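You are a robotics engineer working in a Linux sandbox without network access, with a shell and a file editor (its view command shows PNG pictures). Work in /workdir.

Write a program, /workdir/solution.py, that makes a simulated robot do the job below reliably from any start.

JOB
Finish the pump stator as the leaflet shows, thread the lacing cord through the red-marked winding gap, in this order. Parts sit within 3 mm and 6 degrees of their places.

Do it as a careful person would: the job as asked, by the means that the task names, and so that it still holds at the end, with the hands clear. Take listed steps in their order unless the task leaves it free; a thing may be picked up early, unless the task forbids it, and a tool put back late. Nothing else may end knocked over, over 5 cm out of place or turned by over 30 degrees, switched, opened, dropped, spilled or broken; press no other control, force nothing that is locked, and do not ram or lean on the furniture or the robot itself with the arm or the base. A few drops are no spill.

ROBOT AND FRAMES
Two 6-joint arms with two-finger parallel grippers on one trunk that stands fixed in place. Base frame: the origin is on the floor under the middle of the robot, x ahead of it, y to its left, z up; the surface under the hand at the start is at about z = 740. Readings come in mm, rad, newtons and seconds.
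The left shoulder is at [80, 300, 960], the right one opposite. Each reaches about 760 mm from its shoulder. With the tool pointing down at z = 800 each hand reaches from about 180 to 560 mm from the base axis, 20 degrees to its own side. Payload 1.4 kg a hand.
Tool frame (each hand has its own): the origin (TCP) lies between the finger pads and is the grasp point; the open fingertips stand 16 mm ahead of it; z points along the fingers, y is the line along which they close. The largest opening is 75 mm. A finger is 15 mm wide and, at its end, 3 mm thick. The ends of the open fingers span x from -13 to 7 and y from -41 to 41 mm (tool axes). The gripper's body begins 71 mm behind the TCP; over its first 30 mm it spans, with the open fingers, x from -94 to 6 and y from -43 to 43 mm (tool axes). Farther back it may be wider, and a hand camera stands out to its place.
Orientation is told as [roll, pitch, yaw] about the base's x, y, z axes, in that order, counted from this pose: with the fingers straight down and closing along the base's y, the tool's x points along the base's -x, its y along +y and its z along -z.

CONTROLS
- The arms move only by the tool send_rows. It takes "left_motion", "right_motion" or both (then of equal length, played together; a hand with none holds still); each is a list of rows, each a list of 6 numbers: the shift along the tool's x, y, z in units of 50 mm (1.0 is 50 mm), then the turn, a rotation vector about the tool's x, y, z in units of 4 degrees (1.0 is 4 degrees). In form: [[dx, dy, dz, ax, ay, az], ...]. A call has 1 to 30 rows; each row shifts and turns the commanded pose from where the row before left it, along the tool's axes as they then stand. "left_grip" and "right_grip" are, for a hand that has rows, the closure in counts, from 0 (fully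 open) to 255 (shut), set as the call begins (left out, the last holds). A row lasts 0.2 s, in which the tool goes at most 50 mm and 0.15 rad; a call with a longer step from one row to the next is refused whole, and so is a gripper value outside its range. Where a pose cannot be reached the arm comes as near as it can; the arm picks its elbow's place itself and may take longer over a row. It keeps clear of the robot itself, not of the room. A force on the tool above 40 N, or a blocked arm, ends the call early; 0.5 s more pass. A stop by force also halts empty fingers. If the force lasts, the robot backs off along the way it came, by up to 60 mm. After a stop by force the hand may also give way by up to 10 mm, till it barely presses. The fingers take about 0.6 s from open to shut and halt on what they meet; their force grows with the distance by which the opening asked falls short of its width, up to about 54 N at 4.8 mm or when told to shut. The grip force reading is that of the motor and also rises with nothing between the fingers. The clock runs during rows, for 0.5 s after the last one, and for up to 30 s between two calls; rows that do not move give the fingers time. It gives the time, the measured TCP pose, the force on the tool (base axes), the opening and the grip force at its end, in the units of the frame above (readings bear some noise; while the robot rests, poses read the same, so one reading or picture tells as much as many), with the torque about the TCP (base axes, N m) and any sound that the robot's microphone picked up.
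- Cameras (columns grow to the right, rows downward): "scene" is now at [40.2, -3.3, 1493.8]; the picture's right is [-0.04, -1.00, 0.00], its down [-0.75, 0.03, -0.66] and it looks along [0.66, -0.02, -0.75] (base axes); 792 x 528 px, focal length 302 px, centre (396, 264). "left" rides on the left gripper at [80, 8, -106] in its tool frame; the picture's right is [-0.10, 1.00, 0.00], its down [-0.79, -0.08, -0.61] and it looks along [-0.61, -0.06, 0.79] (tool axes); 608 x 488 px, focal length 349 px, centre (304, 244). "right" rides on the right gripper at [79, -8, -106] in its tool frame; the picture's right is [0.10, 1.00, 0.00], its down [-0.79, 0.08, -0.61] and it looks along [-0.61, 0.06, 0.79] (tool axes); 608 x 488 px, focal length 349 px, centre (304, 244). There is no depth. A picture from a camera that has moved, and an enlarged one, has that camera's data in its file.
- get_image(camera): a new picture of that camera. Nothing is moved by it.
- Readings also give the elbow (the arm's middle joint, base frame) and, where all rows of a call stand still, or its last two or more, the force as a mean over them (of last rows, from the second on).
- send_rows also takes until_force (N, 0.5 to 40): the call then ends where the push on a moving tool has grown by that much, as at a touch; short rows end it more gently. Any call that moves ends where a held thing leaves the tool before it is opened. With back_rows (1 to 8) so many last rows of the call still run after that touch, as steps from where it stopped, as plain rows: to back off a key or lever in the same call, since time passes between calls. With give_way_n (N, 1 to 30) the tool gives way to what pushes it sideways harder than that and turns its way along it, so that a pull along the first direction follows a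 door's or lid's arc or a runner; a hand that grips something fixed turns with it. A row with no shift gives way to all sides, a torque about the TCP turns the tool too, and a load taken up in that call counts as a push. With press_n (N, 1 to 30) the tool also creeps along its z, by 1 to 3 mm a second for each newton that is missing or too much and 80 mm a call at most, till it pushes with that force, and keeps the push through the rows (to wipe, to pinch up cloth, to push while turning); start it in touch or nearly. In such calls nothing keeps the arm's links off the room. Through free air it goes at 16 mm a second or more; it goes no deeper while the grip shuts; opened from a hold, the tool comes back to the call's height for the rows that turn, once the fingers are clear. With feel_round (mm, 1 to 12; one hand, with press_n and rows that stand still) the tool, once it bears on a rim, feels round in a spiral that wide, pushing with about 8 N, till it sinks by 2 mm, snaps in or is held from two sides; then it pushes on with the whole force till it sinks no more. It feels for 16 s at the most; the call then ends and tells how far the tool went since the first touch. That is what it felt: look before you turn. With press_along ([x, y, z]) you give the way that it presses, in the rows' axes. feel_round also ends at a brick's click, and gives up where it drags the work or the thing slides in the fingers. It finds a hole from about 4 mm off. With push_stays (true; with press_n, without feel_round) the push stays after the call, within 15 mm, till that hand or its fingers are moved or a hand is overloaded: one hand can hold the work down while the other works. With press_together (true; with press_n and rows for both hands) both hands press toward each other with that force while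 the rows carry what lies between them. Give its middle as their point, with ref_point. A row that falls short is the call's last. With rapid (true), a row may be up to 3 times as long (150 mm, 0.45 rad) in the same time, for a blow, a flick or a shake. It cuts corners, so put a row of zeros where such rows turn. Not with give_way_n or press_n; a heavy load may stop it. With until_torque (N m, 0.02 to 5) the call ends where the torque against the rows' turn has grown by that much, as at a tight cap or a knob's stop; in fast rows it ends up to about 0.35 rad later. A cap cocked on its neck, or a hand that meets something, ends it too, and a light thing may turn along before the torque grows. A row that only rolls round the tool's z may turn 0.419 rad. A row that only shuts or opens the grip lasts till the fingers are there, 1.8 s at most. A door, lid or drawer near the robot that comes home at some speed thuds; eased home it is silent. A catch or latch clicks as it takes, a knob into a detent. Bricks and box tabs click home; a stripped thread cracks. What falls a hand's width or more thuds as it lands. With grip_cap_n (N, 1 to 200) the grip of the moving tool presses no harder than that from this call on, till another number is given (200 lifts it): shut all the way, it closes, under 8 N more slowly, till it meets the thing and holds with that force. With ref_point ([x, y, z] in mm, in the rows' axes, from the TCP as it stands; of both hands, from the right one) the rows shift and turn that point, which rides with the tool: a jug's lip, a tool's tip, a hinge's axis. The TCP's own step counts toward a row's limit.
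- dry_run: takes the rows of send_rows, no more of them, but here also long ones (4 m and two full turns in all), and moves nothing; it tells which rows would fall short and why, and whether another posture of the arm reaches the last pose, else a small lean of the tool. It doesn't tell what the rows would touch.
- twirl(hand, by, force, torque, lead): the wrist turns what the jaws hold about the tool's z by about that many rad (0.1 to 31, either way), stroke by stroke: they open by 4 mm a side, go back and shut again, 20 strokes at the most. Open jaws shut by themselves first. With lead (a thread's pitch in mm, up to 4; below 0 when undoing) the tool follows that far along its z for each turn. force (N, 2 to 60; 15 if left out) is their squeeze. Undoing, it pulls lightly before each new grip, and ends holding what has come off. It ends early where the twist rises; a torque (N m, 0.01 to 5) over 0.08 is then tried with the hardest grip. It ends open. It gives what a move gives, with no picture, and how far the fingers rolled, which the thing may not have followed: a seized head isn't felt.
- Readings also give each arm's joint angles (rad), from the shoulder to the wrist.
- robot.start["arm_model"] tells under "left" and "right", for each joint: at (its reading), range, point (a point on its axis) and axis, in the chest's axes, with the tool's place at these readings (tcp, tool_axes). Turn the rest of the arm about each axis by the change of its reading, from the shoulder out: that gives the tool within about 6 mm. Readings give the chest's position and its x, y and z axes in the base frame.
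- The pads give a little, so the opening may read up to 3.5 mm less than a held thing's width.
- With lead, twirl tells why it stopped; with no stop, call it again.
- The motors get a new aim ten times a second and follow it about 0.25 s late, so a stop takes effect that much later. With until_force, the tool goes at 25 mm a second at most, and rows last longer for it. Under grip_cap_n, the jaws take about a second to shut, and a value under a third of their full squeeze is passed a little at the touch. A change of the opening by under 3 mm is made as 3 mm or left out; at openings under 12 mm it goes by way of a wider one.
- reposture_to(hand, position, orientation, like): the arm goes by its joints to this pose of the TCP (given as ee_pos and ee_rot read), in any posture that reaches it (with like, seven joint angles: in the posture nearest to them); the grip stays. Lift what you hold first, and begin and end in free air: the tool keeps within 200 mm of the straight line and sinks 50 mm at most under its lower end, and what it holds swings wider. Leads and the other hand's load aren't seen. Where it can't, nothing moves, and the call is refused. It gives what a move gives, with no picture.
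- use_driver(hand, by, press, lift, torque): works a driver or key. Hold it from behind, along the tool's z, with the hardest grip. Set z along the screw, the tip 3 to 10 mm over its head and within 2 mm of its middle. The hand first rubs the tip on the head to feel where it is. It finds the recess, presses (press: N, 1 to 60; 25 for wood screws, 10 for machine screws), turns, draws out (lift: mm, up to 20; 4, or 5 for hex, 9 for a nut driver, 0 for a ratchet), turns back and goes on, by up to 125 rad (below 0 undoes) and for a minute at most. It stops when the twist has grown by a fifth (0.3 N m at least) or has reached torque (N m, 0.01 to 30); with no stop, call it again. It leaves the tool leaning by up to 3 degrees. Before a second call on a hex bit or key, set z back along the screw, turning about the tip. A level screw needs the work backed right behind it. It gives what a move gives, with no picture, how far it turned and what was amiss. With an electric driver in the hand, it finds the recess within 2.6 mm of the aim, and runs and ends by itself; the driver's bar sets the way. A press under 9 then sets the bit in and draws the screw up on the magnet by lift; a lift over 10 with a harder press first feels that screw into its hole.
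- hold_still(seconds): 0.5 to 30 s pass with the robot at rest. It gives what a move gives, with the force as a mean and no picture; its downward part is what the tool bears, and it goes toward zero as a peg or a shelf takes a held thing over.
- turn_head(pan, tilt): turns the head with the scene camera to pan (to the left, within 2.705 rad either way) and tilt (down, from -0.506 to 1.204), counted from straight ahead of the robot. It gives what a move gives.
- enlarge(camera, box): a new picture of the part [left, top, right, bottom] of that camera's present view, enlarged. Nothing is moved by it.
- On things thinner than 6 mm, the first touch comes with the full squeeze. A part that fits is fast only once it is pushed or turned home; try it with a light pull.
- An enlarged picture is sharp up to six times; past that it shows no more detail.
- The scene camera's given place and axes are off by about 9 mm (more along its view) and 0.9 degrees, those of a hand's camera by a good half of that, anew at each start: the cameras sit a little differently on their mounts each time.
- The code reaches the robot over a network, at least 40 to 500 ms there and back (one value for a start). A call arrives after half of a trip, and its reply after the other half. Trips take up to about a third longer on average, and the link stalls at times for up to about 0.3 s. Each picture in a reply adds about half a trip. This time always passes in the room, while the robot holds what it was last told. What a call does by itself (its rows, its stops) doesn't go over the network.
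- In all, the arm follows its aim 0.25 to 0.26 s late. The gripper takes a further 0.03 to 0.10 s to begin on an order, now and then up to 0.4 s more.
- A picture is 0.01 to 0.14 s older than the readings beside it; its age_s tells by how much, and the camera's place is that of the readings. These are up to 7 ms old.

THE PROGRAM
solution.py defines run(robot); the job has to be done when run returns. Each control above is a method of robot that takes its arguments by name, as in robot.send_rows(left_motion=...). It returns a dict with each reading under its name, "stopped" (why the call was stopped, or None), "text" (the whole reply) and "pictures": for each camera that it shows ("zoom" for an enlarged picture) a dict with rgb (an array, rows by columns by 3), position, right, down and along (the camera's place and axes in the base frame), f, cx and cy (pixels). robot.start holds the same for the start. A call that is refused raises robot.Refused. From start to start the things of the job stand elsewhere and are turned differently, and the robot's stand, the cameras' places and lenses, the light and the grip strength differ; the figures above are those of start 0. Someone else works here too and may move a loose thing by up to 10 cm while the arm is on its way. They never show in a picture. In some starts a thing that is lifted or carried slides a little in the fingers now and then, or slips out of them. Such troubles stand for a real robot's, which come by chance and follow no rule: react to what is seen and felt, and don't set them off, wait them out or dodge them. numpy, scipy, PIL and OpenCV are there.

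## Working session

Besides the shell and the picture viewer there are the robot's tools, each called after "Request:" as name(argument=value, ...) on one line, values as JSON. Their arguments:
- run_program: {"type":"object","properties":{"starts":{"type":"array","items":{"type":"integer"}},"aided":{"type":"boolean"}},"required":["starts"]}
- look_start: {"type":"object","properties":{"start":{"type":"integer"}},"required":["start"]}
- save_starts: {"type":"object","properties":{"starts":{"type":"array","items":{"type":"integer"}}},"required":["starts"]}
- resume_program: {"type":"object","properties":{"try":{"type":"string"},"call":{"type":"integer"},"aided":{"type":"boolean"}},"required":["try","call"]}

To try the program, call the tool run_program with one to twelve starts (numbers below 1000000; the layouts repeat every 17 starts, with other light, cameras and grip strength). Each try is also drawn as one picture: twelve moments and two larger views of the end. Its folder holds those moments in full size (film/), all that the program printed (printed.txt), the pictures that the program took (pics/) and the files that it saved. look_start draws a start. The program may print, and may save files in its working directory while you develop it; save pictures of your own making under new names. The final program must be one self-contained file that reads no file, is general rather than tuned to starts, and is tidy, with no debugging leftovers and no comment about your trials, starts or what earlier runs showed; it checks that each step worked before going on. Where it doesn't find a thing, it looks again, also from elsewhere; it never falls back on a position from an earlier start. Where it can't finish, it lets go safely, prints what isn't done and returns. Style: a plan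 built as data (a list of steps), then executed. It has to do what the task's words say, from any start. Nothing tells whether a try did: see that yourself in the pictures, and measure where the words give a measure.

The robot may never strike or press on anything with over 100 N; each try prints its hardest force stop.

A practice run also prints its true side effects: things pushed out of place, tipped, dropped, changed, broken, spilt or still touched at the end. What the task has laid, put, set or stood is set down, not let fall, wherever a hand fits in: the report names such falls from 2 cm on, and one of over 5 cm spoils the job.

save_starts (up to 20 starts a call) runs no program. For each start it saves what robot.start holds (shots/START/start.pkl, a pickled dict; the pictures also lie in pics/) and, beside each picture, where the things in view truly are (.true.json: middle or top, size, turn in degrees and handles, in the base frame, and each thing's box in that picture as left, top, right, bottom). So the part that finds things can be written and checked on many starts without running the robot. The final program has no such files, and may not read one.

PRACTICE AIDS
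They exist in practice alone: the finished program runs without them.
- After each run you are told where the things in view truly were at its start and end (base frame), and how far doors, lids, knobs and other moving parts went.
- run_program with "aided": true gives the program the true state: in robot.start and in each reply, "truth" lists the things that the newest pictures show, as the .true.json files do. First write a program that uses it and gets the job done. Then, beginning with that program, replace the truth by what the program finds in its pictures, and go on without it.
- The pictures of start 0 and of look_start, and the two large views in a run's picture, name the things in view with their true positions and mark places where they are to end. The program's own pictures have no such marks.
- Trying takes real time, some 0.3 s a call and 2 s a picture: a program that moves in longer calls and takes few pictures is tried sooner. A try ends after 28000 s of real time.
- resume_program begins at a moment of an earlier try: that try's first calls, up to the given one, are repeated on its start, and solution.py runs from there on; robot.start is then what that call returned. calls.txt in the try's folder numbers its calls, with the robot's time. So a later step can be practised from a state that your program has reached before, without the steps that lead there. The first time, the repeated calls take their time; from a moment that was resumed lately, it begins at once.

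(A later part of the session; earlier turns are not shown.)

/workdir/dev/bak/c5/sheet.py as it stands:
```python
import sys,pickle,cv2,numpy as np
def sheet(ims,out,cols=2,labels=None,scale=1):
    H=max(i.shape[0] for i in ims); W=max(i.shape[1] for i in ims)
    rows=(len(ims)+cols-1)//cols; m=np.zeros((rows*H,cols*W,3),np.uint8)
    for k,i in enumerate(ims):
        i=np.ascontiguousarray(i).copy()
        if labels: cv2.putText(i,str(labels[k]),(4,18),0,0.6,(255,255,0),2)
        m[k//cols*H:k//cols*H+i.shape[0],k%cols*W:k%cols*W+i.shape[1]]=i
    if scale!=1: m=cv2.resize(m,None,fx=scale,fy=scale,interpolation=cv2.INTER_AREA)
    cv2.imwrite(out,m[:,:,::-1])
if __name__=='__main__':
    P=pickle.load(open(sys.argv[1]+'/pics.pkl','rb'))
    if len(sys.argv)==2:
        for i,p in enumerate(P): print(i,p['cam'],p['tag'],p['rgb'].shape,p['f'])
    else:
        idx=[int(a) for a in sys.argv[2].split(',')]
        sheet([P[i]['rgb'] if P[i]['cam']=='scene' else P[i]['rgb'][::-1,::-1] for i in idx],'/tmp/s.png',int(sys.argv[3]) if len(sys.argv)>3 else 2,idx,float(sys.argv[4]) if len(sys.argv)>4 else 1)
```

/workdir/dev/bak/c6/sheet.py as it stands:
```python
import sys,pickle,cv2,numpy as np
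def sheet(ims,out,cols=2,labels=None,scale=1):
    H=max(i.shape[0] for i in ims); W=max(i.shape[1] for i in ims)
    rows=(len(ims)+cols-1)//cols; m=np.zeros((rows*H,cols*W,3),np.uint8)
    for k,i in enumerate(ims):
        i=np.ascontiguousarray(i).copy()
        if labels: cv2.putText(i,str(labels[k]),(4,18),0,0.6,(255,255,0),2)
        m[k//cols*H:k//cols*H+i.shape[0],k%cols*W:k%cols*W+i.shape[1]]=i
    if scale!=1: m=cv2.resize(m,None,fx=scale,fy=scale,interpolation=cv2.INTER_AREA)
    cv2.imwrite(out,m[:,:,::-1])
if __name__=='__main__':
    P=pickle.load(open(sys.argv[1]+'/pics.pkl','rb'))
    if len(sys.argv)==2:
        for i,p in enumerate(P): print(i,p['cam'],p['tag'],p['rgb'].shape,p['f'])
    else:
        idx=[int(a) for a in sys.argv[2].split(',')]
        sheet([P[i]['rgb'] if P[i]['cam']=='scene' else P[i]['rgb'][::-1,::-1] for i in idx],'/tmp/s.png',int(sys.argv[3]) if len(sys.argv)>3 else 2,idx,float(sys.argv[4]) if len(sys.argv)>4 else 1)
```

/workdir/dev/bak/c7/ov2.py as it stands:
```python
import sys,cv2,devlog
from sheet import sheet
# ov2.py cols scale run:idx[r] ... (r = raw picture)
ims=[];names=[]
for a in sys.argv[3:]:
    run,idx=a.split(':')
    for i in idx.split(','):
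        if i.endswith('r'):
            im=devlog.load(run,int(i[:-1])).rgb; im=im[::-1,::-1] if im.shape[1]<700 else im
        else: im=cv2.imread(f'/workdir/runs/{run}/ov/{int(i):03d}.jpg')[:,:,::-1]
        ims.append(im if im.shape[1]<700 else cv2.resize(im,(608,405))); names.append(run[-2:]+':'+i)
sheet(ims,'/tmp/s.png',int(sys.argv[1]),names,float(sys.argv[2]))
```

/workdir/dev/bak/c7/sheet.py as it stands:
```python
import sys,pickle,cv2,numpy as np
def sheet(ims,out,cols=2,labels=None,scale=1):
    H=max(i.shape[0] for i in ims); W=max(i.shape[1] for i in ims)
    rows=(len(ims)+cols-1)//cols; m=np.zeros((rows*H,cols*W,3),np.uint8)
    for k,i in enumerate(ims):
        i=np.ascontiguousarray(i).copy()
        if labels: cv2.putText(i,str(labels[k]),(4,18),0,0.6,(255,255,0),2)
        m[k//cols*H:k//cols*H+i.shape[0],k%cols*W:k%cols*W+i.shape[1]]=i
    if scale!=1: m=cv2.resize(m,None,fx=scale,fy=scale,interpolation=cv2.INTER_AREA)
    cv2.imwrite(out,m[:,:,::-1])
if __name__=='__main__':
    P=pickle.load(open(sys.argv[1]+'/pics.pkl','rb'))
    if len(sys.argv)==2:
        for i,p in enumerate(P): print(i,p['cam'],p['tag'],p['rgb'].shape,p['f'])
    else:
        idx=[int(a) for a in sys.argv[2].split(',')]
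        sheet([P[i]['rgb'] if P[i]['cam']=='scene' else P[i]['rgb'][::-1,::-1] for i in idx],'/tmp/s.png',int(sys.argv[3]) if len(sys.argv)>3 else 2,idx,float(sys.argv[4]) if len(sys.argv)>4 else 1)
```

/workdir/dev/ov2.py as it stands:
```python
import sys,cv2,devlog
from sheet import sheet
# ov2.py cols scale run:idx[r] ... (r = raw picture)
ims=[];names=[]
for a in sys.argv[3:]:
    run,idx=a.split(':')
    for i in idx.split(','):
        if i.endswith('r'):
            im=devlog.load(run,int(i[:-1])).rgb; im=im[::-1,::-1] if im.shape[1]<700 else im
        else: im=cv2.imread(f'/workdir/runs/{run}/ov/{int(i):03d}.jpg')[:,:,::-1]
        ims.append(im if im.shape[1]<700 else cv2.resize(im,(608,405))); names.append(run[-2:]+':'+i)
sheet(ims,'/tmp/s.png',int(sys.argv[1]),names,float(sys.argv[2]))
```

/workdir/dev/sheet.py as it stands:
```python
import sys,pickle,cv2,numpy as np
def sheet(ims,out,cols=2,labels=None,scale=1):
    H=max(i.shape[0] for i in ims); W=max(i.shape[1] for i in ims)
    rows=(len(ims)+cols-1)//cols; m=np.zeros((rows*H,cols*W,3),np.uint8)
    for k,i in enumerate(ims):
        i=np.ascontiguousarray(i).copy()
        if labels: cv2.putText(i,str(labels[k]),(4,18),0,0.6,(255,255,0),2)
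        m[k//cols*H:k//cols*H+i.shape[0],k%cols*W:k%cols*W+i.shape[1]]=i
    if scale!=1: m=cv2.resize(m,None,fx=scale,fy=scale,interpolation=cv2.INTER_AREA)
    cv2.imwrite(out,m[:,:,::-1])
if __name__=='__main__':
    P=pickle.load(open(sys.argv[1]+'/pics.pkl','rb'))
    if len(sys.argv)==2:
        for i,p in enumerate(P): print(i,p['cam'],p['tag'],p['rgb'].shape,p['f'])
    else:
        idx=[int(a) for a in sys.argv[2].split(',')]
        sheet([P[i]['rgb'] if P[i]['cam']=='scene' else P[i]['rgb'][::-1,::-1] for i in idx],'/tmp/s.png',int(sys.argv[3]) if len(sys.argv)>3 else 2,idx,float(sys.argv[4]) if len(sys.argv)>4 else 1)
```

Request:
run_program(starts=[124,128,129,130,131,132,133,134,135,126], aided=true)

```text
start 124: the program ran to its end; ended at 1215 s after 710 calls; force stops 0; side effects: none; picture: runs/028_start124/film.png
truly, at the start (base frame, mm): slot wedge middle [496.0, 365.0, 779.0], turned -90.0 degrees; slot wedge middle [496.0, 329.0, 779.0], turned -90.0 degrees; slot wedge middle [496.0, 293.0, 779.0], turned -90.0 degrees; slot wedge middle [496.0, 257.0, 779.0], turned -90.0 degrees; slot wedge middle [496.0, 221.0, 779.0], turned -90.0 degrees; slot wedge middle [496.0, 185.0, 779.0], turned -90.0 degrees; phase separator middle [475.0, -200.0, 766.0], turned -90.0 degrees; phase separator middle [475.0, -248.0, 766.0], turned -90.0 degrees; phase separator middle [475.0, -296.0, 766.0], turned -90.0 degrees; red lead sleeve middle [475.0, -382.0, 782.0], turned -90.0 degrees; yellow lead sleeve middle [475.0, -419.0, 782.0], turned -90.0 degrees; blue lead sleeve middle [475.0, -345.0, 782.0], turned -90.0 degrees; lacing cord middle [453.0, -55.0, 772.0]; red-marked winding gap top [504.0, 4.0, 843.0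], turned -45.0 degrees; lacing bodkin middle [480.0, -117.0, 755.0], turned -86.0 degrees; yellow patch lead middle [450.0, 549.0, 743.0]
truly, at the end (base frame, mm): slot wedge middle [582.0, 20.0, 813.0], turned -124.0 degrees; slot wedge middle [582.0, 70.0, 813.0], turned -56.0 degrees; slot wedge middle [570.0, 8.0, 813.0], turned -147.0 degrees; slot wedge middle [589.0, 53.0, 813.0], turned -74.0 degrees; slot wedge middle [589.0, 37.0, 813.0], turned -101.0 degrees; slot wedge middle [570.0, 82.0, 813.0], turned -34.0 degrees; phase separator middle [600.0, 67.0, 868.0], turned -68.0 degrees; phase separator middle [600.0, 23.0, 867.0], turned -113.0 degrees; phase separator middle [569.0, -9.0, 868.0], turned -157.0 degrees; red lead sleeve middle [571.0, 106.0, 896.0], turned -69.0 degrees; yellow lead sleeve middle [546.0, 111.0, 896.0], turned -30.0 degrees; blue lead sleeve middle [520.0, 105.0, 896.0], turned -56.0 degrees; lacing cord middle [472.0, 35.0, 822.0]; red-marked winding gap top [504.0, 4.0, 843.0], turned -45.0 degrees; yellow patch lead middle [450.0, 549.0, 743.0]; yellow plug middle [424.0, 660.0, 746.0], turned 0.0 degrees

start 128: the program ran to its end; ended at 1401 s after 766 calls; force stops 0; side effects: none; picture: runs/028_start128/film.png
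truly, at the start (base frame, mm): slot wedge middle [496.0, 365.0, 779.0], turned -90.0 degrees; slot wedge middle [496.0, 329.0, 779.0], turned -90.0 degrees; slot wedge middle [496.0, 293.0, 779.0], turned -90.0 degrees; slot wedge middle [496.0, 257.0, 779.0], turned -90.0 degrees; slot wedge middle [496.0, 221.0, 779.0], turned -90.0 degrees; slot wedge middle [496.0, 185.0, 779.0], turned -90.0 degrees; phase separator middle [475.0, -200.0, 766.0], turned -90.0 degrees; phase separator middle [475.0, -248.0, 766.0], turned -90.0 degrees; phase separator middle [475.0, -296.0, 766.0], turned -90.0 degrees; red lead sleeve middle [475.0, -382.0, 782.0], turned -90.0 degrees; yellow lead sleeve middle [475.0, -419.0, 782.0], turned -90.0 degrees; blue lead sleeve middle [475.0, -345.0, 782.0], turned -90.0 degrees; lacing cord middle [452.0, -54.0, 772.0]; red-marked winding gap top [504.0, 4.0, 843.0], turned -45.0 degrees; lacing bodkin middle [474.0, -108.0, 755.0], turned -86.0 degrees; yellow patch lead middle [450.0, 549.0, 743.0]
truly, at the end (base frame, mm): slot wedge middle [582.0, 20.0, 813.0], turned -125.0 degrees; slot wedge middle [589.0, 53.0, 813.0], turned -79.0 degrees; slot wedge middle [570.0, 8.0, 813.0], turned -145.0 degrees; slot wedge middle [582.0, 70.0, 813.0], turned -57.0 degrees; slot wedge middle [589.0, 36.0, 813.0], turned -104.0 degrees; slot wedge middle [570.0, 82.0, 813.0], turned -33.0 degrees; phase separator middle [601.0, 67.0, 868.0], turned -68.0 degrees; phase separator middle [600.0, 22.0, 868.0], turned -115.0 degrees; phase separator middle [568.0, -10.0, 868.0], turned -159.0 degrees; red lead sleeve middle [570.0, 106.0, 896.0], turned -26.0 degrees; yellow lead sleeve middle [546.0, 111.0, 896.0], turned 32.0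 degrees; blue lead sleeve middle [520.0, 107.0, 895.0], turned -57.0 degrees; lacing cord middle [459.0, 23.0, 820.0]; red-marked winding gap top [504.0, 4.0, 843.0], turned -45.0 degrees; yellow patch lead middle [450.0, 549.0, 743.0]; yellow plug middle [424.0, 660.0, 746.0], turned 0.0 degrees

start 129: the program ran to its end; ended at 1208 s after 748 calls; force stops 0; side effects: none; picture: runs/028_start129/film.png
truly, at the start (base frame, mm): slot wedge middle [496.0, 265.0, 779.0], turned -90.0 degrees; slot wedge middle [496.0, 229.0, 779.0], turned -90.0 degrees; slot wedge middle [496.0, 193.0, 779.0], turned -90.0 degrees; slot wedge middle [496.0, 157.0, 779.0], turned -90.0 degrees; slot wedge middle [496.0, 121.0, 779.0], turned -90.0 degrees; slot wedge middle [496.0, 85.0, 779.0], turned -90.0 degrees; phase separator middle [475.0, -300.0, 766.0], turned -90.0 degrees; phase separator middle [475.0, -348.0, 766.0], turned -90.0 degrees; phase separator middle [475.0, -396.0, 766.0], turned -90.0 degrees; red lead sleeve middle [475.0, -482.0, 782.0], turned -90.0 degrees; yellow lead sleeve middle [475.0, -519.0, 782.0], turned -90.0 degrees; blue lead sleeve middle [475.0, -445.0, 782.0], turned -90.0 degrees; lacing cord middle [451.0, -154.0, 772.0]; red-marked winding gap top [504.0, -96.0, 843.0], turned -45.0 degrees; yellow patch lead middle [450.0, 449.0, 743.0]; blue patch lead middle [550.0, 449.0, 743.0]
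truly, at the end (base frame, mm): slot wedge middle [589.0, -64.0, 813.0], turned -102.0 degrees; slot wedge middle [582.0, -80.0, 813.0], turned -123.0 degrees; slot wedge middle [570.0, -92.0, 813.0], turned -145.0 degrees; slot wedge middle [589.0, -47.0, 813.0], turned -79.0 degrees; slot wedge middle [582.0, -30.0, 813.0], turned -56.0 degrees; slot wedge middle [570.0, -18.0, 813.0], turned -33.0 degrees; phase separator middle [600.0, -34.0, 867.0], turned -69.0 degrees; phase separator middle [600.0, -76.0, 868.0], turned -112.0 degrees; phase separator middle [567.0, -109.0, 868.0], turned -158.0 degrees; red lead sleeve middle [571.0, 6.0, 896.0], turned -53.0 degrees; yellow lead sleeve middle [545.0, 11.0, 896.0], turned -30.0 degrees; blue lead sleeve middle [520.0, 7.0, 896.0], turned -68.0 degrees; lacing cord middle [475.0, -69.0, 823.0]; red-marked winding gap top [504.0, -96.0, 843.0], turned -45.0 degrees; yellow patch lead middle [450.0, 449.0, 743.0]; yellow plug middle [424.0, 560.0, 746.0], turned 0.0 degrees

start 130: the program ran to its end; ended at 1349 s after 750 calls; force stops 0; side effects: none; picture: runs/028_start130/film.png
truly, at the start (base frame, mm): slot wedge middle [546.0, 265.0, 779.0], turned -90.0 degrees; slot wedge middle [546.0, 229.0, 779.0], turned -90.0 degrees; slot wedge middle [546.0, 193.0, 779.0], turned -90.0 degrees; slot wedge middle [546.0, 157.0, 779.0], turned -90.0 degrees; slot wedge middle [546.0, 121.0, 779.0], turned -90.0 degrees; slot wedge middle [546.0, 85.0, 779.0], turned -90.0 degrees; phase separator middle [525.0, -300.0, 766.0], turned -90.0 degrees; phase separator middle [525.0, -348.0, 766.0], turned -90.0 degrees; phase separator middle [525.0, -396.0, 766.0], turned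 -90.0 degrees; red lead sleeve middle [525.0, -482.0, 782.0], turned -90.0 degrees; yellow lead sleeve middle [525.0, -519.0, 782.0], turned -90.0 degrees; blue lead sleeve middle [525.0, -445.0, 782.0], turned -90.0 degrees; lacing cord middle [502.0, -154.0, 772.0]; red-marked winding gap top [554.0, -96.0, 843.0], turned -45.0 degrees; yellow patch lead middle [500.0, 449.0, 743.0]; blue patch lead middle [600.0, 449.0, 743.0]
truly, at the end (base frame, mm): slot wedge middle [632.0, -80.0, 813.0], turned -125.0 degrees; slot wedge middle [639.0, -64.0, 813.0], turned -102.0 degrees; slot wedge middle [620.0, -92.0, 813.0], turned -147.0 degrees; slot wedge middle [639.0, -47.0, 813.0], turned -78.0 degrees; slot wedge middle [632.0, -30.0, 813.0], turned -57.0 degrees; slot wedge middle [620.0, -18.0, 813.0], turned -35.0 degrees; phase separator middle [650.0, -34.0, 867.0], turned -69.0 degrees; phase separator middle [649.0, -79.0, 868.0], turned -112.0 degrees; phase separator middle [619.0, -110.0, 868.0], turned -158.0 degrees; red lead sleeve middle [621.0, 7.0, 896.0], turned -28.0 degrees; yellow lead sleeve middle [595.0, 12.0, 896.0], turned 60.0 degrees; blue lead sleeve middle [570.0, 6.0, 896.0], turned 38.0 degrees; lacing cord middle [523.0, -56.0, 822.0]; red-marked winding gap top [554.0, -96.0, 843.0], turned -45.0 degrees; yellow patch lead middle [500.0, 449.0, 743.0]; yellow plug middle [474.0, 560.0, 746.0], turned 0.0 degrees

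start 131: the program ran to its end; ended at 1379 s after 779 calls; force stops 0; side effects: none; picture: runs/028_start131/film.png
truly, at the start (base frame, mm): slot wedge middle [496.0, 415.0, 779.0], turned -90.0 degrees; slot wedge middle [496.0, 379.0, 779.0], turned -90.0 degrees; slot wedge middle [496.0, 343.0, 779.0], turned -90.0 degrees; slot wedge middle [496.0, 307.0, 779.0], turned -90.0 degrees; slot wedge middle [496.0, 271.0, 779.0], turned -90.0 degrees; slot wedge middle [496.0, 235.0, 779.0], turned -90.0 degrees; phase separator middle [475.0, -150.0, 766.0], turned -90.0 degrees; phase separator middle [475.0, -198.0, 766.0], turned -90.0 degrees; phase separator middle [475.0, -246.0, 766.0], turned -90.0 degrees; red lead sleeve middle [475.0, -332.0, 782.0], turned -90.0 degrees; yellow lead sleeve middle [475.0, -369.0, 782.0], turned -90.0 degrees; blue lead sleeve middle [475.0, -295.0, 782.0], turned -90.0 degrees; lacing cord middle [452.0, -4.0, 772.0]; red-marked winding gap top [504.0, 54.0, 843.0], turned -45.0 degrees; yellow patch lead middle [450.0, 599.0, 743.0]; yellow plug middle [424.0, 710.0, 746.0], turned 0.0 degrees
truly, at the end (base frame, mm): slot wedge middle [589.0, 87.0, 813.0], turned -102.0 degrees; slot wedge middle [582.0, 120.0, 813.0], turned -56.0 degrees; slot wedge middle [570.0, 58.0, 813.0], turned -147.0 degrees; slot wedge middle [570.0, 132.0, 813.0], turned -34.0 degrees; slot wedge middle [589.0, 104.0, 813.0], turned -80.0 degrees; slot wedge middle [582.0, 70.0, 813.0], turned -122.0 degrees; phase separator middle [600.0, 117.0, 867.0], turned -69.0 degrees; phase separator middle [599.0, 72.0, 868.0], turned -113.0 degrees; phase separator middle [568.0, 41.0, 868.0], turned -158.0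 degrees; red lead sleeve middle [570.0, 155.0, 896.0], turned -78.0 degrees; yellow lead sleeve middle [546.0, 161.0, 896.0], turned -56.0 degrees; blue lead sleeve middle [520.0, 155.0, 896.0], turned -59.0 degrees; lacing cord middle [473.0, 78.0, 823.0]; red-marked winding gap top [504.0, 54.0, 843.0], turned -45.0 degrees; yellow patch lead middle [450.0, 599.0, 743.0]; yellow plug middle [424.0, 710.0, 746.0], turned 0.0 degrees

start 132: the program ran to its end; ended at 1750 s after 1016 calls; force stops 0; side effects: none; picture: runs/028_start132/film.png
truly, at the start (base frame, mm): slot wedge middle [496.0, 365.0, 779.0], turned -90.0 degrees; slot wedge middle [496.0, 329.0, 779.0], turned -90.0 degrees; slot wedge middle [496.0, 293.0, 779.0], turned -90.0 degrees; slot wedge middle [496.0, 257.0, 779.0], turned -90.0 degrees; slot wedge middle [496.0, 221.0, 779.0], turned -90.0 degrees; slot wedge middle [496.0, 185.0, 779.0], turned -90.0 degrees; phase separator middle [475.0, -200.0, 766.0], turned -90.0 degrees; phase separator middle [475.0, -248.0, 766.0], turned -90.0 degrees; phase separator middle [475.0, -296.0, 766.0], turned -90.0 degrees; red lead sleeve middle [475.0, -382.0, 782.0], turned -90.0 degrees; yellow lead sleeve middle [475.0, -419.0, 782.0], turned -90.0 degrees; blue lead sleeve middle [475.0, -345.0, 782.0], turned -90.0 degrees; lacing cord middle [451.0, -54.0, 772.0]; red-marked winding gap top [504.0, 4.0, 843.0], turned -45.0 degrees; lacing bodkin middle [474.0, -102.0, 755.0], turned -95.0 degrees; yellow patch lead middle [450.0, 549.0, 743.0]
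truly, at the end (base frame, mm): slot wedge middle [589.0, 36.0, 813.0], turned -101.0 degrees; slot wedge middle [582.0, 70.0, 813.0], turned -55.0 degrees; slot wedge middle [570.0, 7.0, 813.0], turned -146.0 degrees; slot wedge middle [589.0, 54.0, 813.0], turned -79.0 degrees; slot wedge middle [582.0, 20.0, 813.0], turned -124.0 degrees; slot wedge middle [570.0, 82.0, 813.0], turned -31.0 degrees; phase separator middle [601.0, 68.0, 868.0], turned -67.0 degrees; phase separator middle [600.0, 23.0, 868.0], turned -112.0 degrees; phase separator middle [475.0, -295.0, 766.0], turned -93.0 degrees; red lead sleeve middle [571.0, 106.0, 896.0], turned -70.0 degrees; yellow lead sleeve middle [545.0, 111.0, 896.0], turned 42.0 degrees; blue lead sleeve middle [519.0, 105.0, 896.0], turned -73.0 degrees; lacing cord middle [462.0, 25.0, 821.0]; red-marked winding gap top [504.0, 4.0, 843.0], turned -45.0 degrees; yellow patch lead middle [450.0, 549.0, 743.0]; yellow plug middle [424.0, 660.0, 746.0], turned 0.0 degrees
gave up phase separator at -67.5 degrees the phase separator is not where it should be

start 133: the program ran to its end; ended at 2843 s after 1489 calls; force stops 0; side effects: none; picture: runs/028_start133/film.png
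truly, at the start (base frame, mm): slot wedge middle [546.0, 315.0, 779.0], turned -90.0 degrees; slot wedge middle [546.0, 279.0, 779.0], turned -90.0 degrees; slot wedge middle [546.0, 243.0, 779.0], turned -90.0 degrees; slot wedge middle [546.0, 207.0, 779.0], turned -90.0 degrees; slot wedge middle [546.0, 171.0, 779.0], turned -90.0 degrees; slot wedge middle [546.0, 135.0, 779.0], turned -90.0 degrees; phase separator middle [525.0, -250.0, 766.0], turned -90.0 degrees; phase separator middle [525.0, -298.0, 766.0], turned -90.0 degrees; phase separator middle [525.0, -346.0, 766.0], turned -90.0 degrees; yellow lead sleeve middle [525.0, -469.0, 782.0], turned -90.0 degrees; lacing cord middle [503.0, -103.0, 772.0]; red-marked winding gap top [554.0, -46.0, 843.0], turned -45.0 degrees; lacing bodkin middle [533.0, -153.0, 755.0], turned -92.0 degrees; yellow patch lead middle [500.0, 499.0, 743.0]; blue patch lead middle [600.0, 499.0, 743.0]; yellow plug middle [526.0, 610.0, 746.0], turned 0.0 degrees
truly, at the end (base frame, mm): slot wedge middle [639.0, -14.0, 813.0], turned -101.0 degrees; slot wedge middle [639.0, 3.0, 813.0], turned -78.0 degrees; slot wedge middle [620.0, -42.0, 813.0], turned -146.0 degrees; slot wedge middle [632.0, 20.0, 813.0], turned -59.0 degrees; slot wedge middle [632.0, -30.0, 813.0], turned -123.0 degrees; slot wedge middle [620.0, 32.0, 813.0], turned -35.0 degrees; phase separator middle [650.0, 16.0, 868.0], turned -69.0 degrees; phase separator middle [650.0, -29.0, 867.0], turned -114.0 degrees; phase separator middle [600.0, -7.0, 784.0], turned -127.0 degrees; red lead sleeve middle [620.0, 55.0, 896.0], turned -25.0 degrees; yellow lead sleeve middle [595.0, 61.0, 896.0], turned -30.0 degrees; blue lead sleeve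 middle [570.0, 55.0, 896.0], turned -54.0 degrees; lacing cord middle [523.0, -16.0, 823.0]; red-marked winding gap top [554.0, -46.0, 843.0], turned -45.0 degrees; yellow patch lead middle [500.0, 499.0, 743.0]; yellow plug middle [474.0, 610.0, 746.0], turned 0.0 degrees
/workdir/dev/vision.py:182: RuntimeWarning: Mean of empty slice.
  edges = edges[endwise < (0.95 if (endwise < 0.95).mean() > 0.5 else 0.998)]
  ret = ret.dtype.type(ret / rcount)
gave up phase separator at -67.5 degrees the phase separator is not where it should be

start 134: the program ran to its end; ended at 1427 s after 746 calls; force stops 0; side effects: none; picture: runs/028_start134/film.png
truly, at the start (base frame, mm): slot wedge middle [496.0, 365.0, 779.0], turned -90.0 degrees; slot wedge middle [496.0, 329.0, 779.0], turned -90.0 degrees; slot wedge middle [496.0, 293.0, 779.0], turned -90.0 degrees; slot wedge middle [496.0, 257.0, 779.0], turned -90.0 degrees; slot wedge middle [496.0, 221.0, 779.0], turned -90.0 degrees; slot wedge middle [496.0, 185.0, 779.0], turned -90.0 degrees; phase separator middle [475.0, -200.0, 766.0], turned -90.0 degrees; phase separator middle [475.0, -248.0, 766.0], turned -90.0 degrees; phase separator middle [475.0, -296.0, 766.0], turned -90.0 degrees; red lead sleeve middle [475.0, -382.0, 782.0], turned -90.0 degrees; yellow lead sleeve middle [475.0, -419.0, 782.0], turned -90.0 degrees; blue lead sleeve middle [475.0, -345.0, 782.0], turned -90.0 degrees; lacing cord middle [451.0, -55.0, 773.0]; red-marked winding gap top [504.0, 4.0, 843.0], turned -45.0 degrees; lacing bodkin middle [473.0, -118.0, 754.0], turned -88.0 degrees; yellow patch lead middle [450.0, 549.0, 743.0]
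truly, at the end (base frame, mm): slot wedge middle [589.0, 54.0, 813.0], turned -80.0 degrees; slot wedge middle [582.0, 70.0, 813.0], turned -56.0 degrees; slot wedge middle [569.0, 8.0, 813.0], turned -146.0 degrees; slot wedge middle [589.0, 36.0, 813.0], turned -101.0 degrees; slot wedge middle [582.0, 20.0, 813.0], turned -124.0 degrees; slot wedge middle [570.0, 82.0, 813.0], turned -33.0 degrees; phase separator middle [600.0, 67.0, 868.0], turned -68.0 degrees; phase separator middle [600.0, 23.0, 868.0], turned -113.0 degrees; phase separator middle [567.0, -10.0, 867.0], turned -159.0 degrees; red lead sleeve middle [571.0, 107.0, 896.0], turned -27.0 degrees; yellow lead sleeve middle [545.0, 111.0, 896.0], turned -30.0 degrees; blue lead sleeve middle [521.0, 106.0, 896.0], turned -53.0 degrees; lacing cord middle [473.0, 26.0, 823.0]; red-marked winding gap top [504.0, 4.0, 843.0], turned -45.0 degrees; yellow patch lead middle [450.0, 549.0, 743.0]; yellow plug middle [424.0, 660.0, 746.0], turned 0.0 degrees

start 135: the program ran to its end; ended at 1578 s after 879 calls; force stops 0; side effects: none; picture: runs/028_start135/film.png
truly, at the start (base frame, mm): slot wedge middle [446.0, 465.0, 779.0], turned -90.0 degrees; slot wedge middle [446.0, 429.0, 779.0], turned -90.0 degrees; slot wedge middle [446.0, 393.0, 779.0], turned -90.0 degrees; slot wedge middle [446.0, 357.0, 779.0], turned -90.0 degrees; slot wedge middle [446.0, 321.0, 779.0], turned -90.0 degrees; slot wedge middle [446.0, 285.0, 779.0], turned -90.0 degrees; phase separator middle [425.0, -100.0, 766.0], turned -90.0 degrees; phase separator middle [425.0, -148.0, 766.0], turned -90.0 degrees; phase separator middle [425.0, -196.0, 766.0], turned -90.0 degrees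; red lead sleeve middle [425.0, -282.0, 782.0], turned -90.0 degrees; yellow lead sleeve middle [425.0, -319.0, 782.0], turned -90.0 degrees; blue lead sleeve middle [425.0, -245.0, 782.0], turned -90.0 degrees; lacing cord middle [406.0, 47.0, 772.0]; red-marked winding gap top [454.0, 104.0, 843.0], turned -45.0 degrees; lacing bodkin middle [443.0, -6.0, 742.0], turned -90.0 degrees; blue patch lead middle [500.0, 649.0, 743.0]
truly, at the end (base frame, mm): slot wedge middle [532.0, 170.0, 813.0], turned -57.0 degrees; slot wedge middle [520.0, 182.0, 813.0], turned -34.0 degrees; slot wedge middle [539.0, 154.0, 813.0], turned -79.0 degrees; slot wedge middle [539.0, 137.0, 813.0], turned -101.0 degrees; slot wedge middle [532.0, 120.0, 813.0], turned -124.0 degrees; slot wedge middle [520.0, 108.0, 813.0], turned -146.0 degrees; phase separator middle [550.0, 167.0, 867.0], turned -68.0 degrees; phase separator middle [549.0, 121.0, 868.0], turned -115.0 degrees; phase separator middle [517.0, 90.0, 868.0], turned -157.0 degrees; red lead sleeve middle [521.0, 205.0, 896.0], turned 11.0 degrees; yellow lead sleeve middle [495.0, 211.0, 896.0], turned 34.0 degrees; blue lead sleeve middle [470.0, 206.0, 896.0], turned -31.0 degrees; lacing cord middle [415.0, 125.0, 818.0]; red-marked winding gap top [454.0, 104.0, 843.0], turned -45.0 degrees; yellow patch lead middle [400.0, 649.0, 743.0]; lacing bodkin middle [371.0, 197.0, 741.0], turned -130.0 degrees

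start 126: the program ran to its end; ended at 1831 s after 822 calls; force stops 0; side effects: none; picture: runs/028_start126/film.png
truly, at the start (base frame, mm): slot wedge middle [446.0, 465.0, 779.0], turned -90.0 degrees; slot wedge middle [446.0, 429.0, 779.0], turned -90.0 degrees; slot wedge middle [446.0, 393.0, 779.0], turned -90.0 degrees; slot wedge middle [446.0, 357.0, 779.0], turned -90.0 degrees; slot wedge middle [446.0, 321.0, 779.0], turned -90.0 degrees; slot wedge middle [446.0, 285.0, 779.0], turned -90.0 degrees; phase separator middle [425.0, -100.0, 766.0], turned -90.0 degrees; phase separator middle [425.0, -148.0, 766.0], turned -90.0 degrees; phase separator middle [425.0, -196.0, 766.0], turned -90.0 degrees; red lead sleeve middle [425.0, -282.0, 782.0], turned -90.0 degrees; yellow lead sleeve middle [425.0, -319.0, 782.0], turned -90.0 degrees; blue lead sleeve middle [425.0, -245.0, 782.0], turned -90.0 degrees; lacing cord middle [400.0, 45.0, 773.0]; red-marked winding gap top [454.0, 104.0, 843.0], turned -45.0 degrees; lacing bodkin middle [419.0, -19.0, 755.0], turned -89.0 degrees; pump stator leaflet middle [764.0, 241.0, 873.0], turned -82.0 degrees
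truly, at the end (base frame, mm): slot wedge middle [532.0, 170.0, 813.0], turned -56.0 degrees; slot wedge middle [520.0, 182.0, 813.0], turned -33.0 degrees; slot wedge middle [539.0, 153.0, 813.0], turned -77.0 degrees; slot wedge middle [539.0, 136.0, 813.0], turned -105.0 degrees; slot wedge middle [532.0, 120.0, 813.0], turned -124.0 degrees; slot wedge middle [520.0, 108.0, 813.0], turned -148.0 degrees; phase separator middle [550.0, 167.0, 867.0], turned -67.0 degrees; phase separator middle [550.0, 122.0, 868.0], turned -114.0 degrees; phase separator middle [518.0, 91.0, 868.0], turned -157.0 degrees; red lead sleeve middle [520.0, 205.0, 896.0], turned -92.0 degrees; yellow lead sleeve middle [495.0, 212.0, 896.0], turned -75.0 degrees; blue lead sleeve middle [470.0, 206.0, 896.0], turned -35.0 degrees; lacing cord middle [414.0, 87.0, 786.0]; red-marked winding gap top [454.0, 104.0, 843.0], turned -45.0 degrees; yellow patch lead middle [392.0, 652.0, 743.0]; blue patch lead middle [500.0, 649.0, 743.0]
gave up drawing the bodkin out of the gap the fingers missed the lacing bodkin
```

```bash
cd /workdir/dev; for s in 124 128 129 130 131 132 133 134 135 126; do ./sm 028_start$s 800 | sed 's/ c[0-9]* / /g'; done
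```

```text
028_start124 | 5 t84 r9 e | 6 t156 l6 e | 7 t217 l5 e | 8 t270 l5 e | 9 t325 l5 e | 10 t395 l5 e | 11 t447 l68 e N | 12 t554 l67r32 e | 13 t663 r20 e | 14 t720 r5 e | 15 t790 r5 e | 16 t866 r4 e | 17 t942 | 18 t977 r36 e | 19 t1057 | 20 t1167 | 21 t1180 | 22 t1207
028_start128 | 5 t88 r9 e | 6 t177 l6 e | 7 t244 l5 e | 8 t304 l5 e | 9 t361 l5 e | 10 t419 l5 e | 11 t480 l68 e N*2 | 12 t640 l67r32 S e | 13 t778 r20 e | 14 t849 r16 e | 15 t952 r16 e | 16 t1043 r4 e? e | 17 t1154 | 18 t1183 r139 e | 19 t1276 | 20 t1350 | 21 t1363 | 22 t1392
028_start129 | 5 t83 r5 e | 6 t141 r5 e | 7 t194 r6 e | 8 t264 l5 e | 9 t326 l5 e | 10 t389 l5 e | 11 t447 l68 e N*2 | 12 t605 r29 e | 13 t682 r28 e | 14 t743 r3 e | 15 t824 r3 e | 16 t906 r3 e | 17 t986 | 18 t1013 r37 e | 19 t1089 | 20 t1149 | 21 t1162 | 22 t1198
028_start130 | 5 t92 r5 e | 6 t159 r5 e | 7 t222 r7 e | 8 t279 l8 e | 9 t352 l7 e | 10 t408 l7 e | 11 t467 r30l69 S*2 e N | 12 t696 r30 e | 13 t767 r28 S e | 14 t841 r15 e? e | 15 t947 r15 e | 16 t1033 r13 e | 17 t1131 | 18 t1157 r37 e | 19 t1233 | 20 t1299 | 21 t1312 | 22 t1342
028_start131 | 5 t80 l4r36l61r5 e | 6 t248 l5 e | 7 t313 l5 e | 8 t368 l5 e | 9 t423 l5 e | 10 t480 l5 e | 11 t542 l56 e N | 12 t646 l67r32 S e | 13 t751 r20 e | 14 t839 r16 e | 15 t923 r6 e? e | 16 t1039 r5 e | 17 t1123 | 18 t1152 r25 e | 19 t1234 | 20 t1314 | 21 t1327 | 22 t1370
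028_start132 | 5 t82 r7 e | 6 t162 l5 e | 7 t217 l5 e | 8 t278 l5 e | 9 t334 l5 e | 10 t392 l5 e | 11 t448 l68 e N | 12 t545 r29 e | 13 t624 r20 e !phase_separa_is_not_where_it_s*2  !phase_separa_is_not_where_it_s  !phase_separa_is_not_where_it_s  !phase_separa_is_not_where_it_s  !phase_separa_is_not_where_it_s  | 14 t1202 r5 e | 15 t1276 r15 e | 16 t1345 r4 e | 17 t1410 | 18 t1436 r10 !finger_missed_lacing_bodkin  e | 19 t1640 | 20 t1703 | 21 t1716 | 22 t1743
028_start133 | 5 t93 r7 e | 6 t176 l2r53l10 e | 7 t338 l7 e | 8 t401 l5 e | 9 t465 l5 e | 10 t530 l5 e | 11 t607 l68 e?*2 e N | 12 t812 r56l83r15 e?*6 !phase_separa_would_not_go_in  e? e !phase_separa_is_not_where_it_s r65l92r23 e | 13 t1465 !phase_separa_is_not_where_it_s  !phase_separa_is_not_where_it_s  !phase_separa_is_not_where_it_s  !phase_separa_is_not_where_it_s  !phase_separa_is_not_where_it_s  !phase_separa_is_not_where_it_s  | 14 t2194 r16 e | 15 t2290 r6 e? e | 16 t2429 r4 e?*2 e | 17 t2584 | 18 t2617 r23 e | 19 t2703 | 20 t2775 | 21 t2789 | 22 t2834
028_start134 | 5 t101 r9 e | 6 t195 l7 e | 7 t262 l5 e | 8 t328 l5 e | 9 t390 l5 e | 10 t462 l5 e | 11 t535 l68 e N | 12 t662 r30 e | 13 t743 r20 e | 14 t814 r16 e? e | 15 t954 r6 e | 16 t1048 r4 e | 17 t1142 | 18 t1173 r142 e | 19 t1283 | 20 t1360 | 21 t1374 | 22 t1419
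028_start135 | 5 t86 l5 e | 6 t143 l5 e | 7 t199 l5 e | 8 t252 l5 e | 9 t310 l5 e | 10 t368 l5 e | 11 t427 l55 e | 12 t493 r4 e N | 13 t611 r12 e | 14 t686 l4 e | 15 t768 r16 e? e | 16 t889 l3 e?*6 !blue_sleeve_would_not_go_in  e | 17 t1124 | 18 t1157 r110 e | 19 t1460 | 20 t1527 | 21 t1540 | 22 t1568
028_start126 | 5 t101 l5 e | 6 t171 l5 e | 7 t245 l5 e | 8 t318 l5 e | 9 t386 l5 e | 10 t460 l5 e | 11 t539 l55 e | 12 t626 l67r32 e | 13 t761 r11 e?*3 e | 14 t967 l4 S e | 15 t1082 r17 S e | 16 t1210 l3 e | 17 t1313 | 18 t1346 r142 e | 19 t1440 !lacing_bodkin_is_not_where_it_ l85r40 !finger_missed_lacing_bodkin  !finger_missed_lacing_bodkin  !finger_missed_lacing_bodkin  !finger_missed_lacing_bodkin  !finger_missed_lacing_bodkin 
```

```bash
cd /workdir/dev; ./lg 028_start132 "===== 11" 400 200 | grep -n "=====\|chain\|look\|TROUBLE\|SEATED\|closed\|truth\|RELEASE" | head -60 | cut -c1-220
```

```text
1:  734 c270 t448 ===== 11 phase separator at 22.5 degrees cpu 70 MB 141 
3:  735 c270 t448 chain 18.18 [('left', 68)] 0.00 
6:  740 c272 t453 look left phase separator 0.96 90 [ 0.36 -5.94  2.58 -0.72 -0.25 -0.12] [2.51 3.2  1.4 ] [ov114]
8:  747 c276 t460 look left phase separator 0.82 75 [-3.07  2.9   0.86  0.68  0.32  1.69] [0.35 2.01 0.36] [ov115]
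9:  754 c279 t465 closed 0.00 [ 0.95  0.54 -0.41 -0.18  0.09  0.07] [-1.29  1.43  1.03] 
11:  760 c281 t467 chain 12.91 [('left', 144)] 0.00 
41:  850 c311 t506 RELEASE ((5.611194333423448), ([2.22, 0.75, 0.  ])) 
45:  860 c315 t512 SEATED 0.89 125 [-0.74 -0.25 -0.16 -0.62 10.69 -0.36] 
60:  912 c334 t545 SEATED 0.87 110 [ 1.25 -0.38  0.19 -0.11 -0.11  0.08] 
64:  912 c334 t545 ===== 12 phase separator at -22.5 degrees cpu 96 MB 141 
66:  915 c334 t545 chain 9.30 [('right', 29)] 0.00 
69:  922 c336 t553 look right phase separator 0.91 82 [-4.37  4.21 -0.91 -0.6   0.06 -0.75] [1.61 2.16 1.8 ] [ov150]
71:  928 c339 t558 look right phase separator 0.68 60 [-0.51 -0.16 -0.25 -0.16  0.18  0.01] [0.3  2.04 0.64] [ov151]
72:  935 c342 t563 closed 0.00 [-0.66 -0.44 -0.94  0.49 -0.32 -0.47] [-0.62 -0.23  1.02] 
74:  943 c344 t566 chain 10.40 [('right', 144)] 0.00 
121: 1076 c381 t618 RELEASE ((0.18245758197309314), ([0.94, 0.64, 0.  ])) 
125: 1088 c385 t624 SEATED 0.72 121 [ 0.96  0.68  0.11 -0.59 -0.7   0.57] 
129: 1088 c385 t624 ===== 13 phase separator at -67.5 degrees cpu 120 MB 143 
131: 1088 c385 t624 chain 2.69 [('right', 20)] 0.00 
134: 1097 c387 t631 look right phase separator 0.53 48 [  5.79 -11.48  -1.16   0.88   0.15   1.23] [1.12 2.43 2.38] [ov190]
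136: 1106 c391 t637 look right phase separator 0.00 0 [0. 0. 0. 0. 0. 0.] None [ov191]
137: 1116 c396 t644 closed 0.00 [-0.75 -0.23  0.15  0.24  0.19 -0.28] [-2.09  0.53  0.51] 
140: 1121 c398 t647 chain 0.00 [('right', 144)] 0.00 
178: 1189 c427 t690 RELEASE ((-0.06190495761056525), ([ 0.2 , -0.25,  0.  ])) 
182: 1198 c431 t696 SEATED 0.17 30 [  0.73  -0.2   -0.21   0.54 -11.11  -0.21] 
189: 1210 c433 t696 SEATED 0.12 22 [  0.58  -0.09  -0.12   0.1  -11.77  -0.05] 
198: 1222 c437 t706 SEATED 0.05 8 [ 0.11 -0.03  0.1   0.13  0.3  -0.07] 
205: 1233 c439 t706 SEATED 0.06 10 [ 1.41 -0.04  0.16  0.22 -9.53 -0.37] 
214: 1245 c443 t717 SEATED 0.05 8 [  1.14   0.09  -0.05  -0.23 -10.22   0.09] 
218: 1247 c444 t717 TROUBLE the phase separator is not where it should be Traceback (most recent call last):
291: 1396 c498 t816 TROUBLE the phase separator is not where it should be Traceback (most recent call last):
368: 1549 c554 t913 TROUBLE the phase separator is not where it should be Traceback (most recent call last):
```

```bash
cd /workdir/dev; ./lg 028_start132 "===== 13" 52 170 | grep -v "^ *\(stator\|route\)" | grep -v " stator \| route " | head -30; ./py ov2.py 4 0.7 028_start132:190,190r,191,192
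```

```text
 1088 c385 t624 ===== 13 phase separator at -67.5 degrees cpu 120 MB 143 
 1088 c385 t624 CHECKPOINT 385 step 13 
 1088 c385 t624 chain 2.69 [('right', 20)] 0.00 
 1088 c385 t624 vantage right 1.00 1 [  42.92 -106.39  139.19] 
 1097 c387 t631 look right phase separator 0.53 48 [  5.79 -11.48  -1.16   0.88   0.15   1.23] [1.12 2.43 2.38] [ov190]
 1106 c391 t637 look right phase separator 0.00 0 [0. 0. 0. 0. 0. 0.] None [ov191]
 1116 c396 t644 closed 0.00 [-0.75 -0.23  0.15  0.24  0.19 -0.28] [-2.09  0.53  0.51] 
 1121 c398 t647   wide 0.02 1 [ 0.01  0.05  0.    0.03 -0.01  0.01] 
 1121 c398 t647 held phase separator 0.02 1 [ 0.04  0.02  0.    0.01 -0.04  0.02] [ov192]
 1121 c398 t647 chain 0.00 [('right', 144)] 0.00 
 1131 c400 t656 CHECKPOINT 400 approach 
 1131 c400 t656 vantage left 0.95 3 [-178.89  224.45  140.25] 
 1145 c404 t660   wide 0.00 0 [ 0.  0.  0. -0.  0. -0.] 
 1145 c404 t660 held phase separator 0.00 0 [ 0.  0.  0. -0. -0. -0.] [ov196]
 1146 c404 t660   wide 0.00 0.07 -> 0.00 0.07 [-0.88 -0.34 -0.04 -0.12  0.35 -0.01] 
 1147 c404 t660 watched 0.00 0 [-0.45 -0.24 -0.03 -0.1   0.23 -0.03] [ov197]
 1160 c412 t672   wide 0.22 25 [ 0.24 -0.52 -1.39 -0.36 -0.32  0.02] 
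 1160 c412 t672 held phase separator 0.14 15 [ 0.27 -0.44 -0.58 -0.37 -0.32  0.05] [ov200]
 1161 c412 t672   wide 0.40 0.32 -> 0.00 0.05 [ 0.58  0.21 -1.49  0.24 -0.62  0.01] 
 1161 c412 t672 watched 0.40 55 [-0.69  0.92 -5.98  0.9   1.37  0.3 ] [ov201]
 1171 c417 t679   wide 0.37 40 [ 0.43 -0.78 -2.29 -0.46 -0.58 -0.01] 
 1171 c417 t679 held phase separator 0.25 26 [ 0.48 -0.24 -0.4  -0.2  -0.54  0.01] [ov204]
 1172 c417 t679 watched 0.41 51 [-0.55  0.08 -1.65 -0.06  0.98  0.15] [ov205]
 1172 c417 t679 AT 3.42 [0.42 0.05 0.  ] 
 1172 c417 t679 CHECKPOINT 417 mouth 
 1181 c423 t686   wide 0.19 9 [ 0.39  1.15  0.23  1.01 -0.45 -0.1 ] 
 1181 c423 t686 held phase separator 0.19 10 [ 0.15  0.05  0.01  0.03 -0.14 -0.02] [ov208]
 1181 c423 t686 watched 0.00 0 [ 0.  0.  0. -0.  0. -0.] [ov209]
 1181 c423 t686 ENTRY True -8.68 [ 0.49 -0.07  0.  ] 
 1185 c425 t690 CHECKPOINT 425 release 
```

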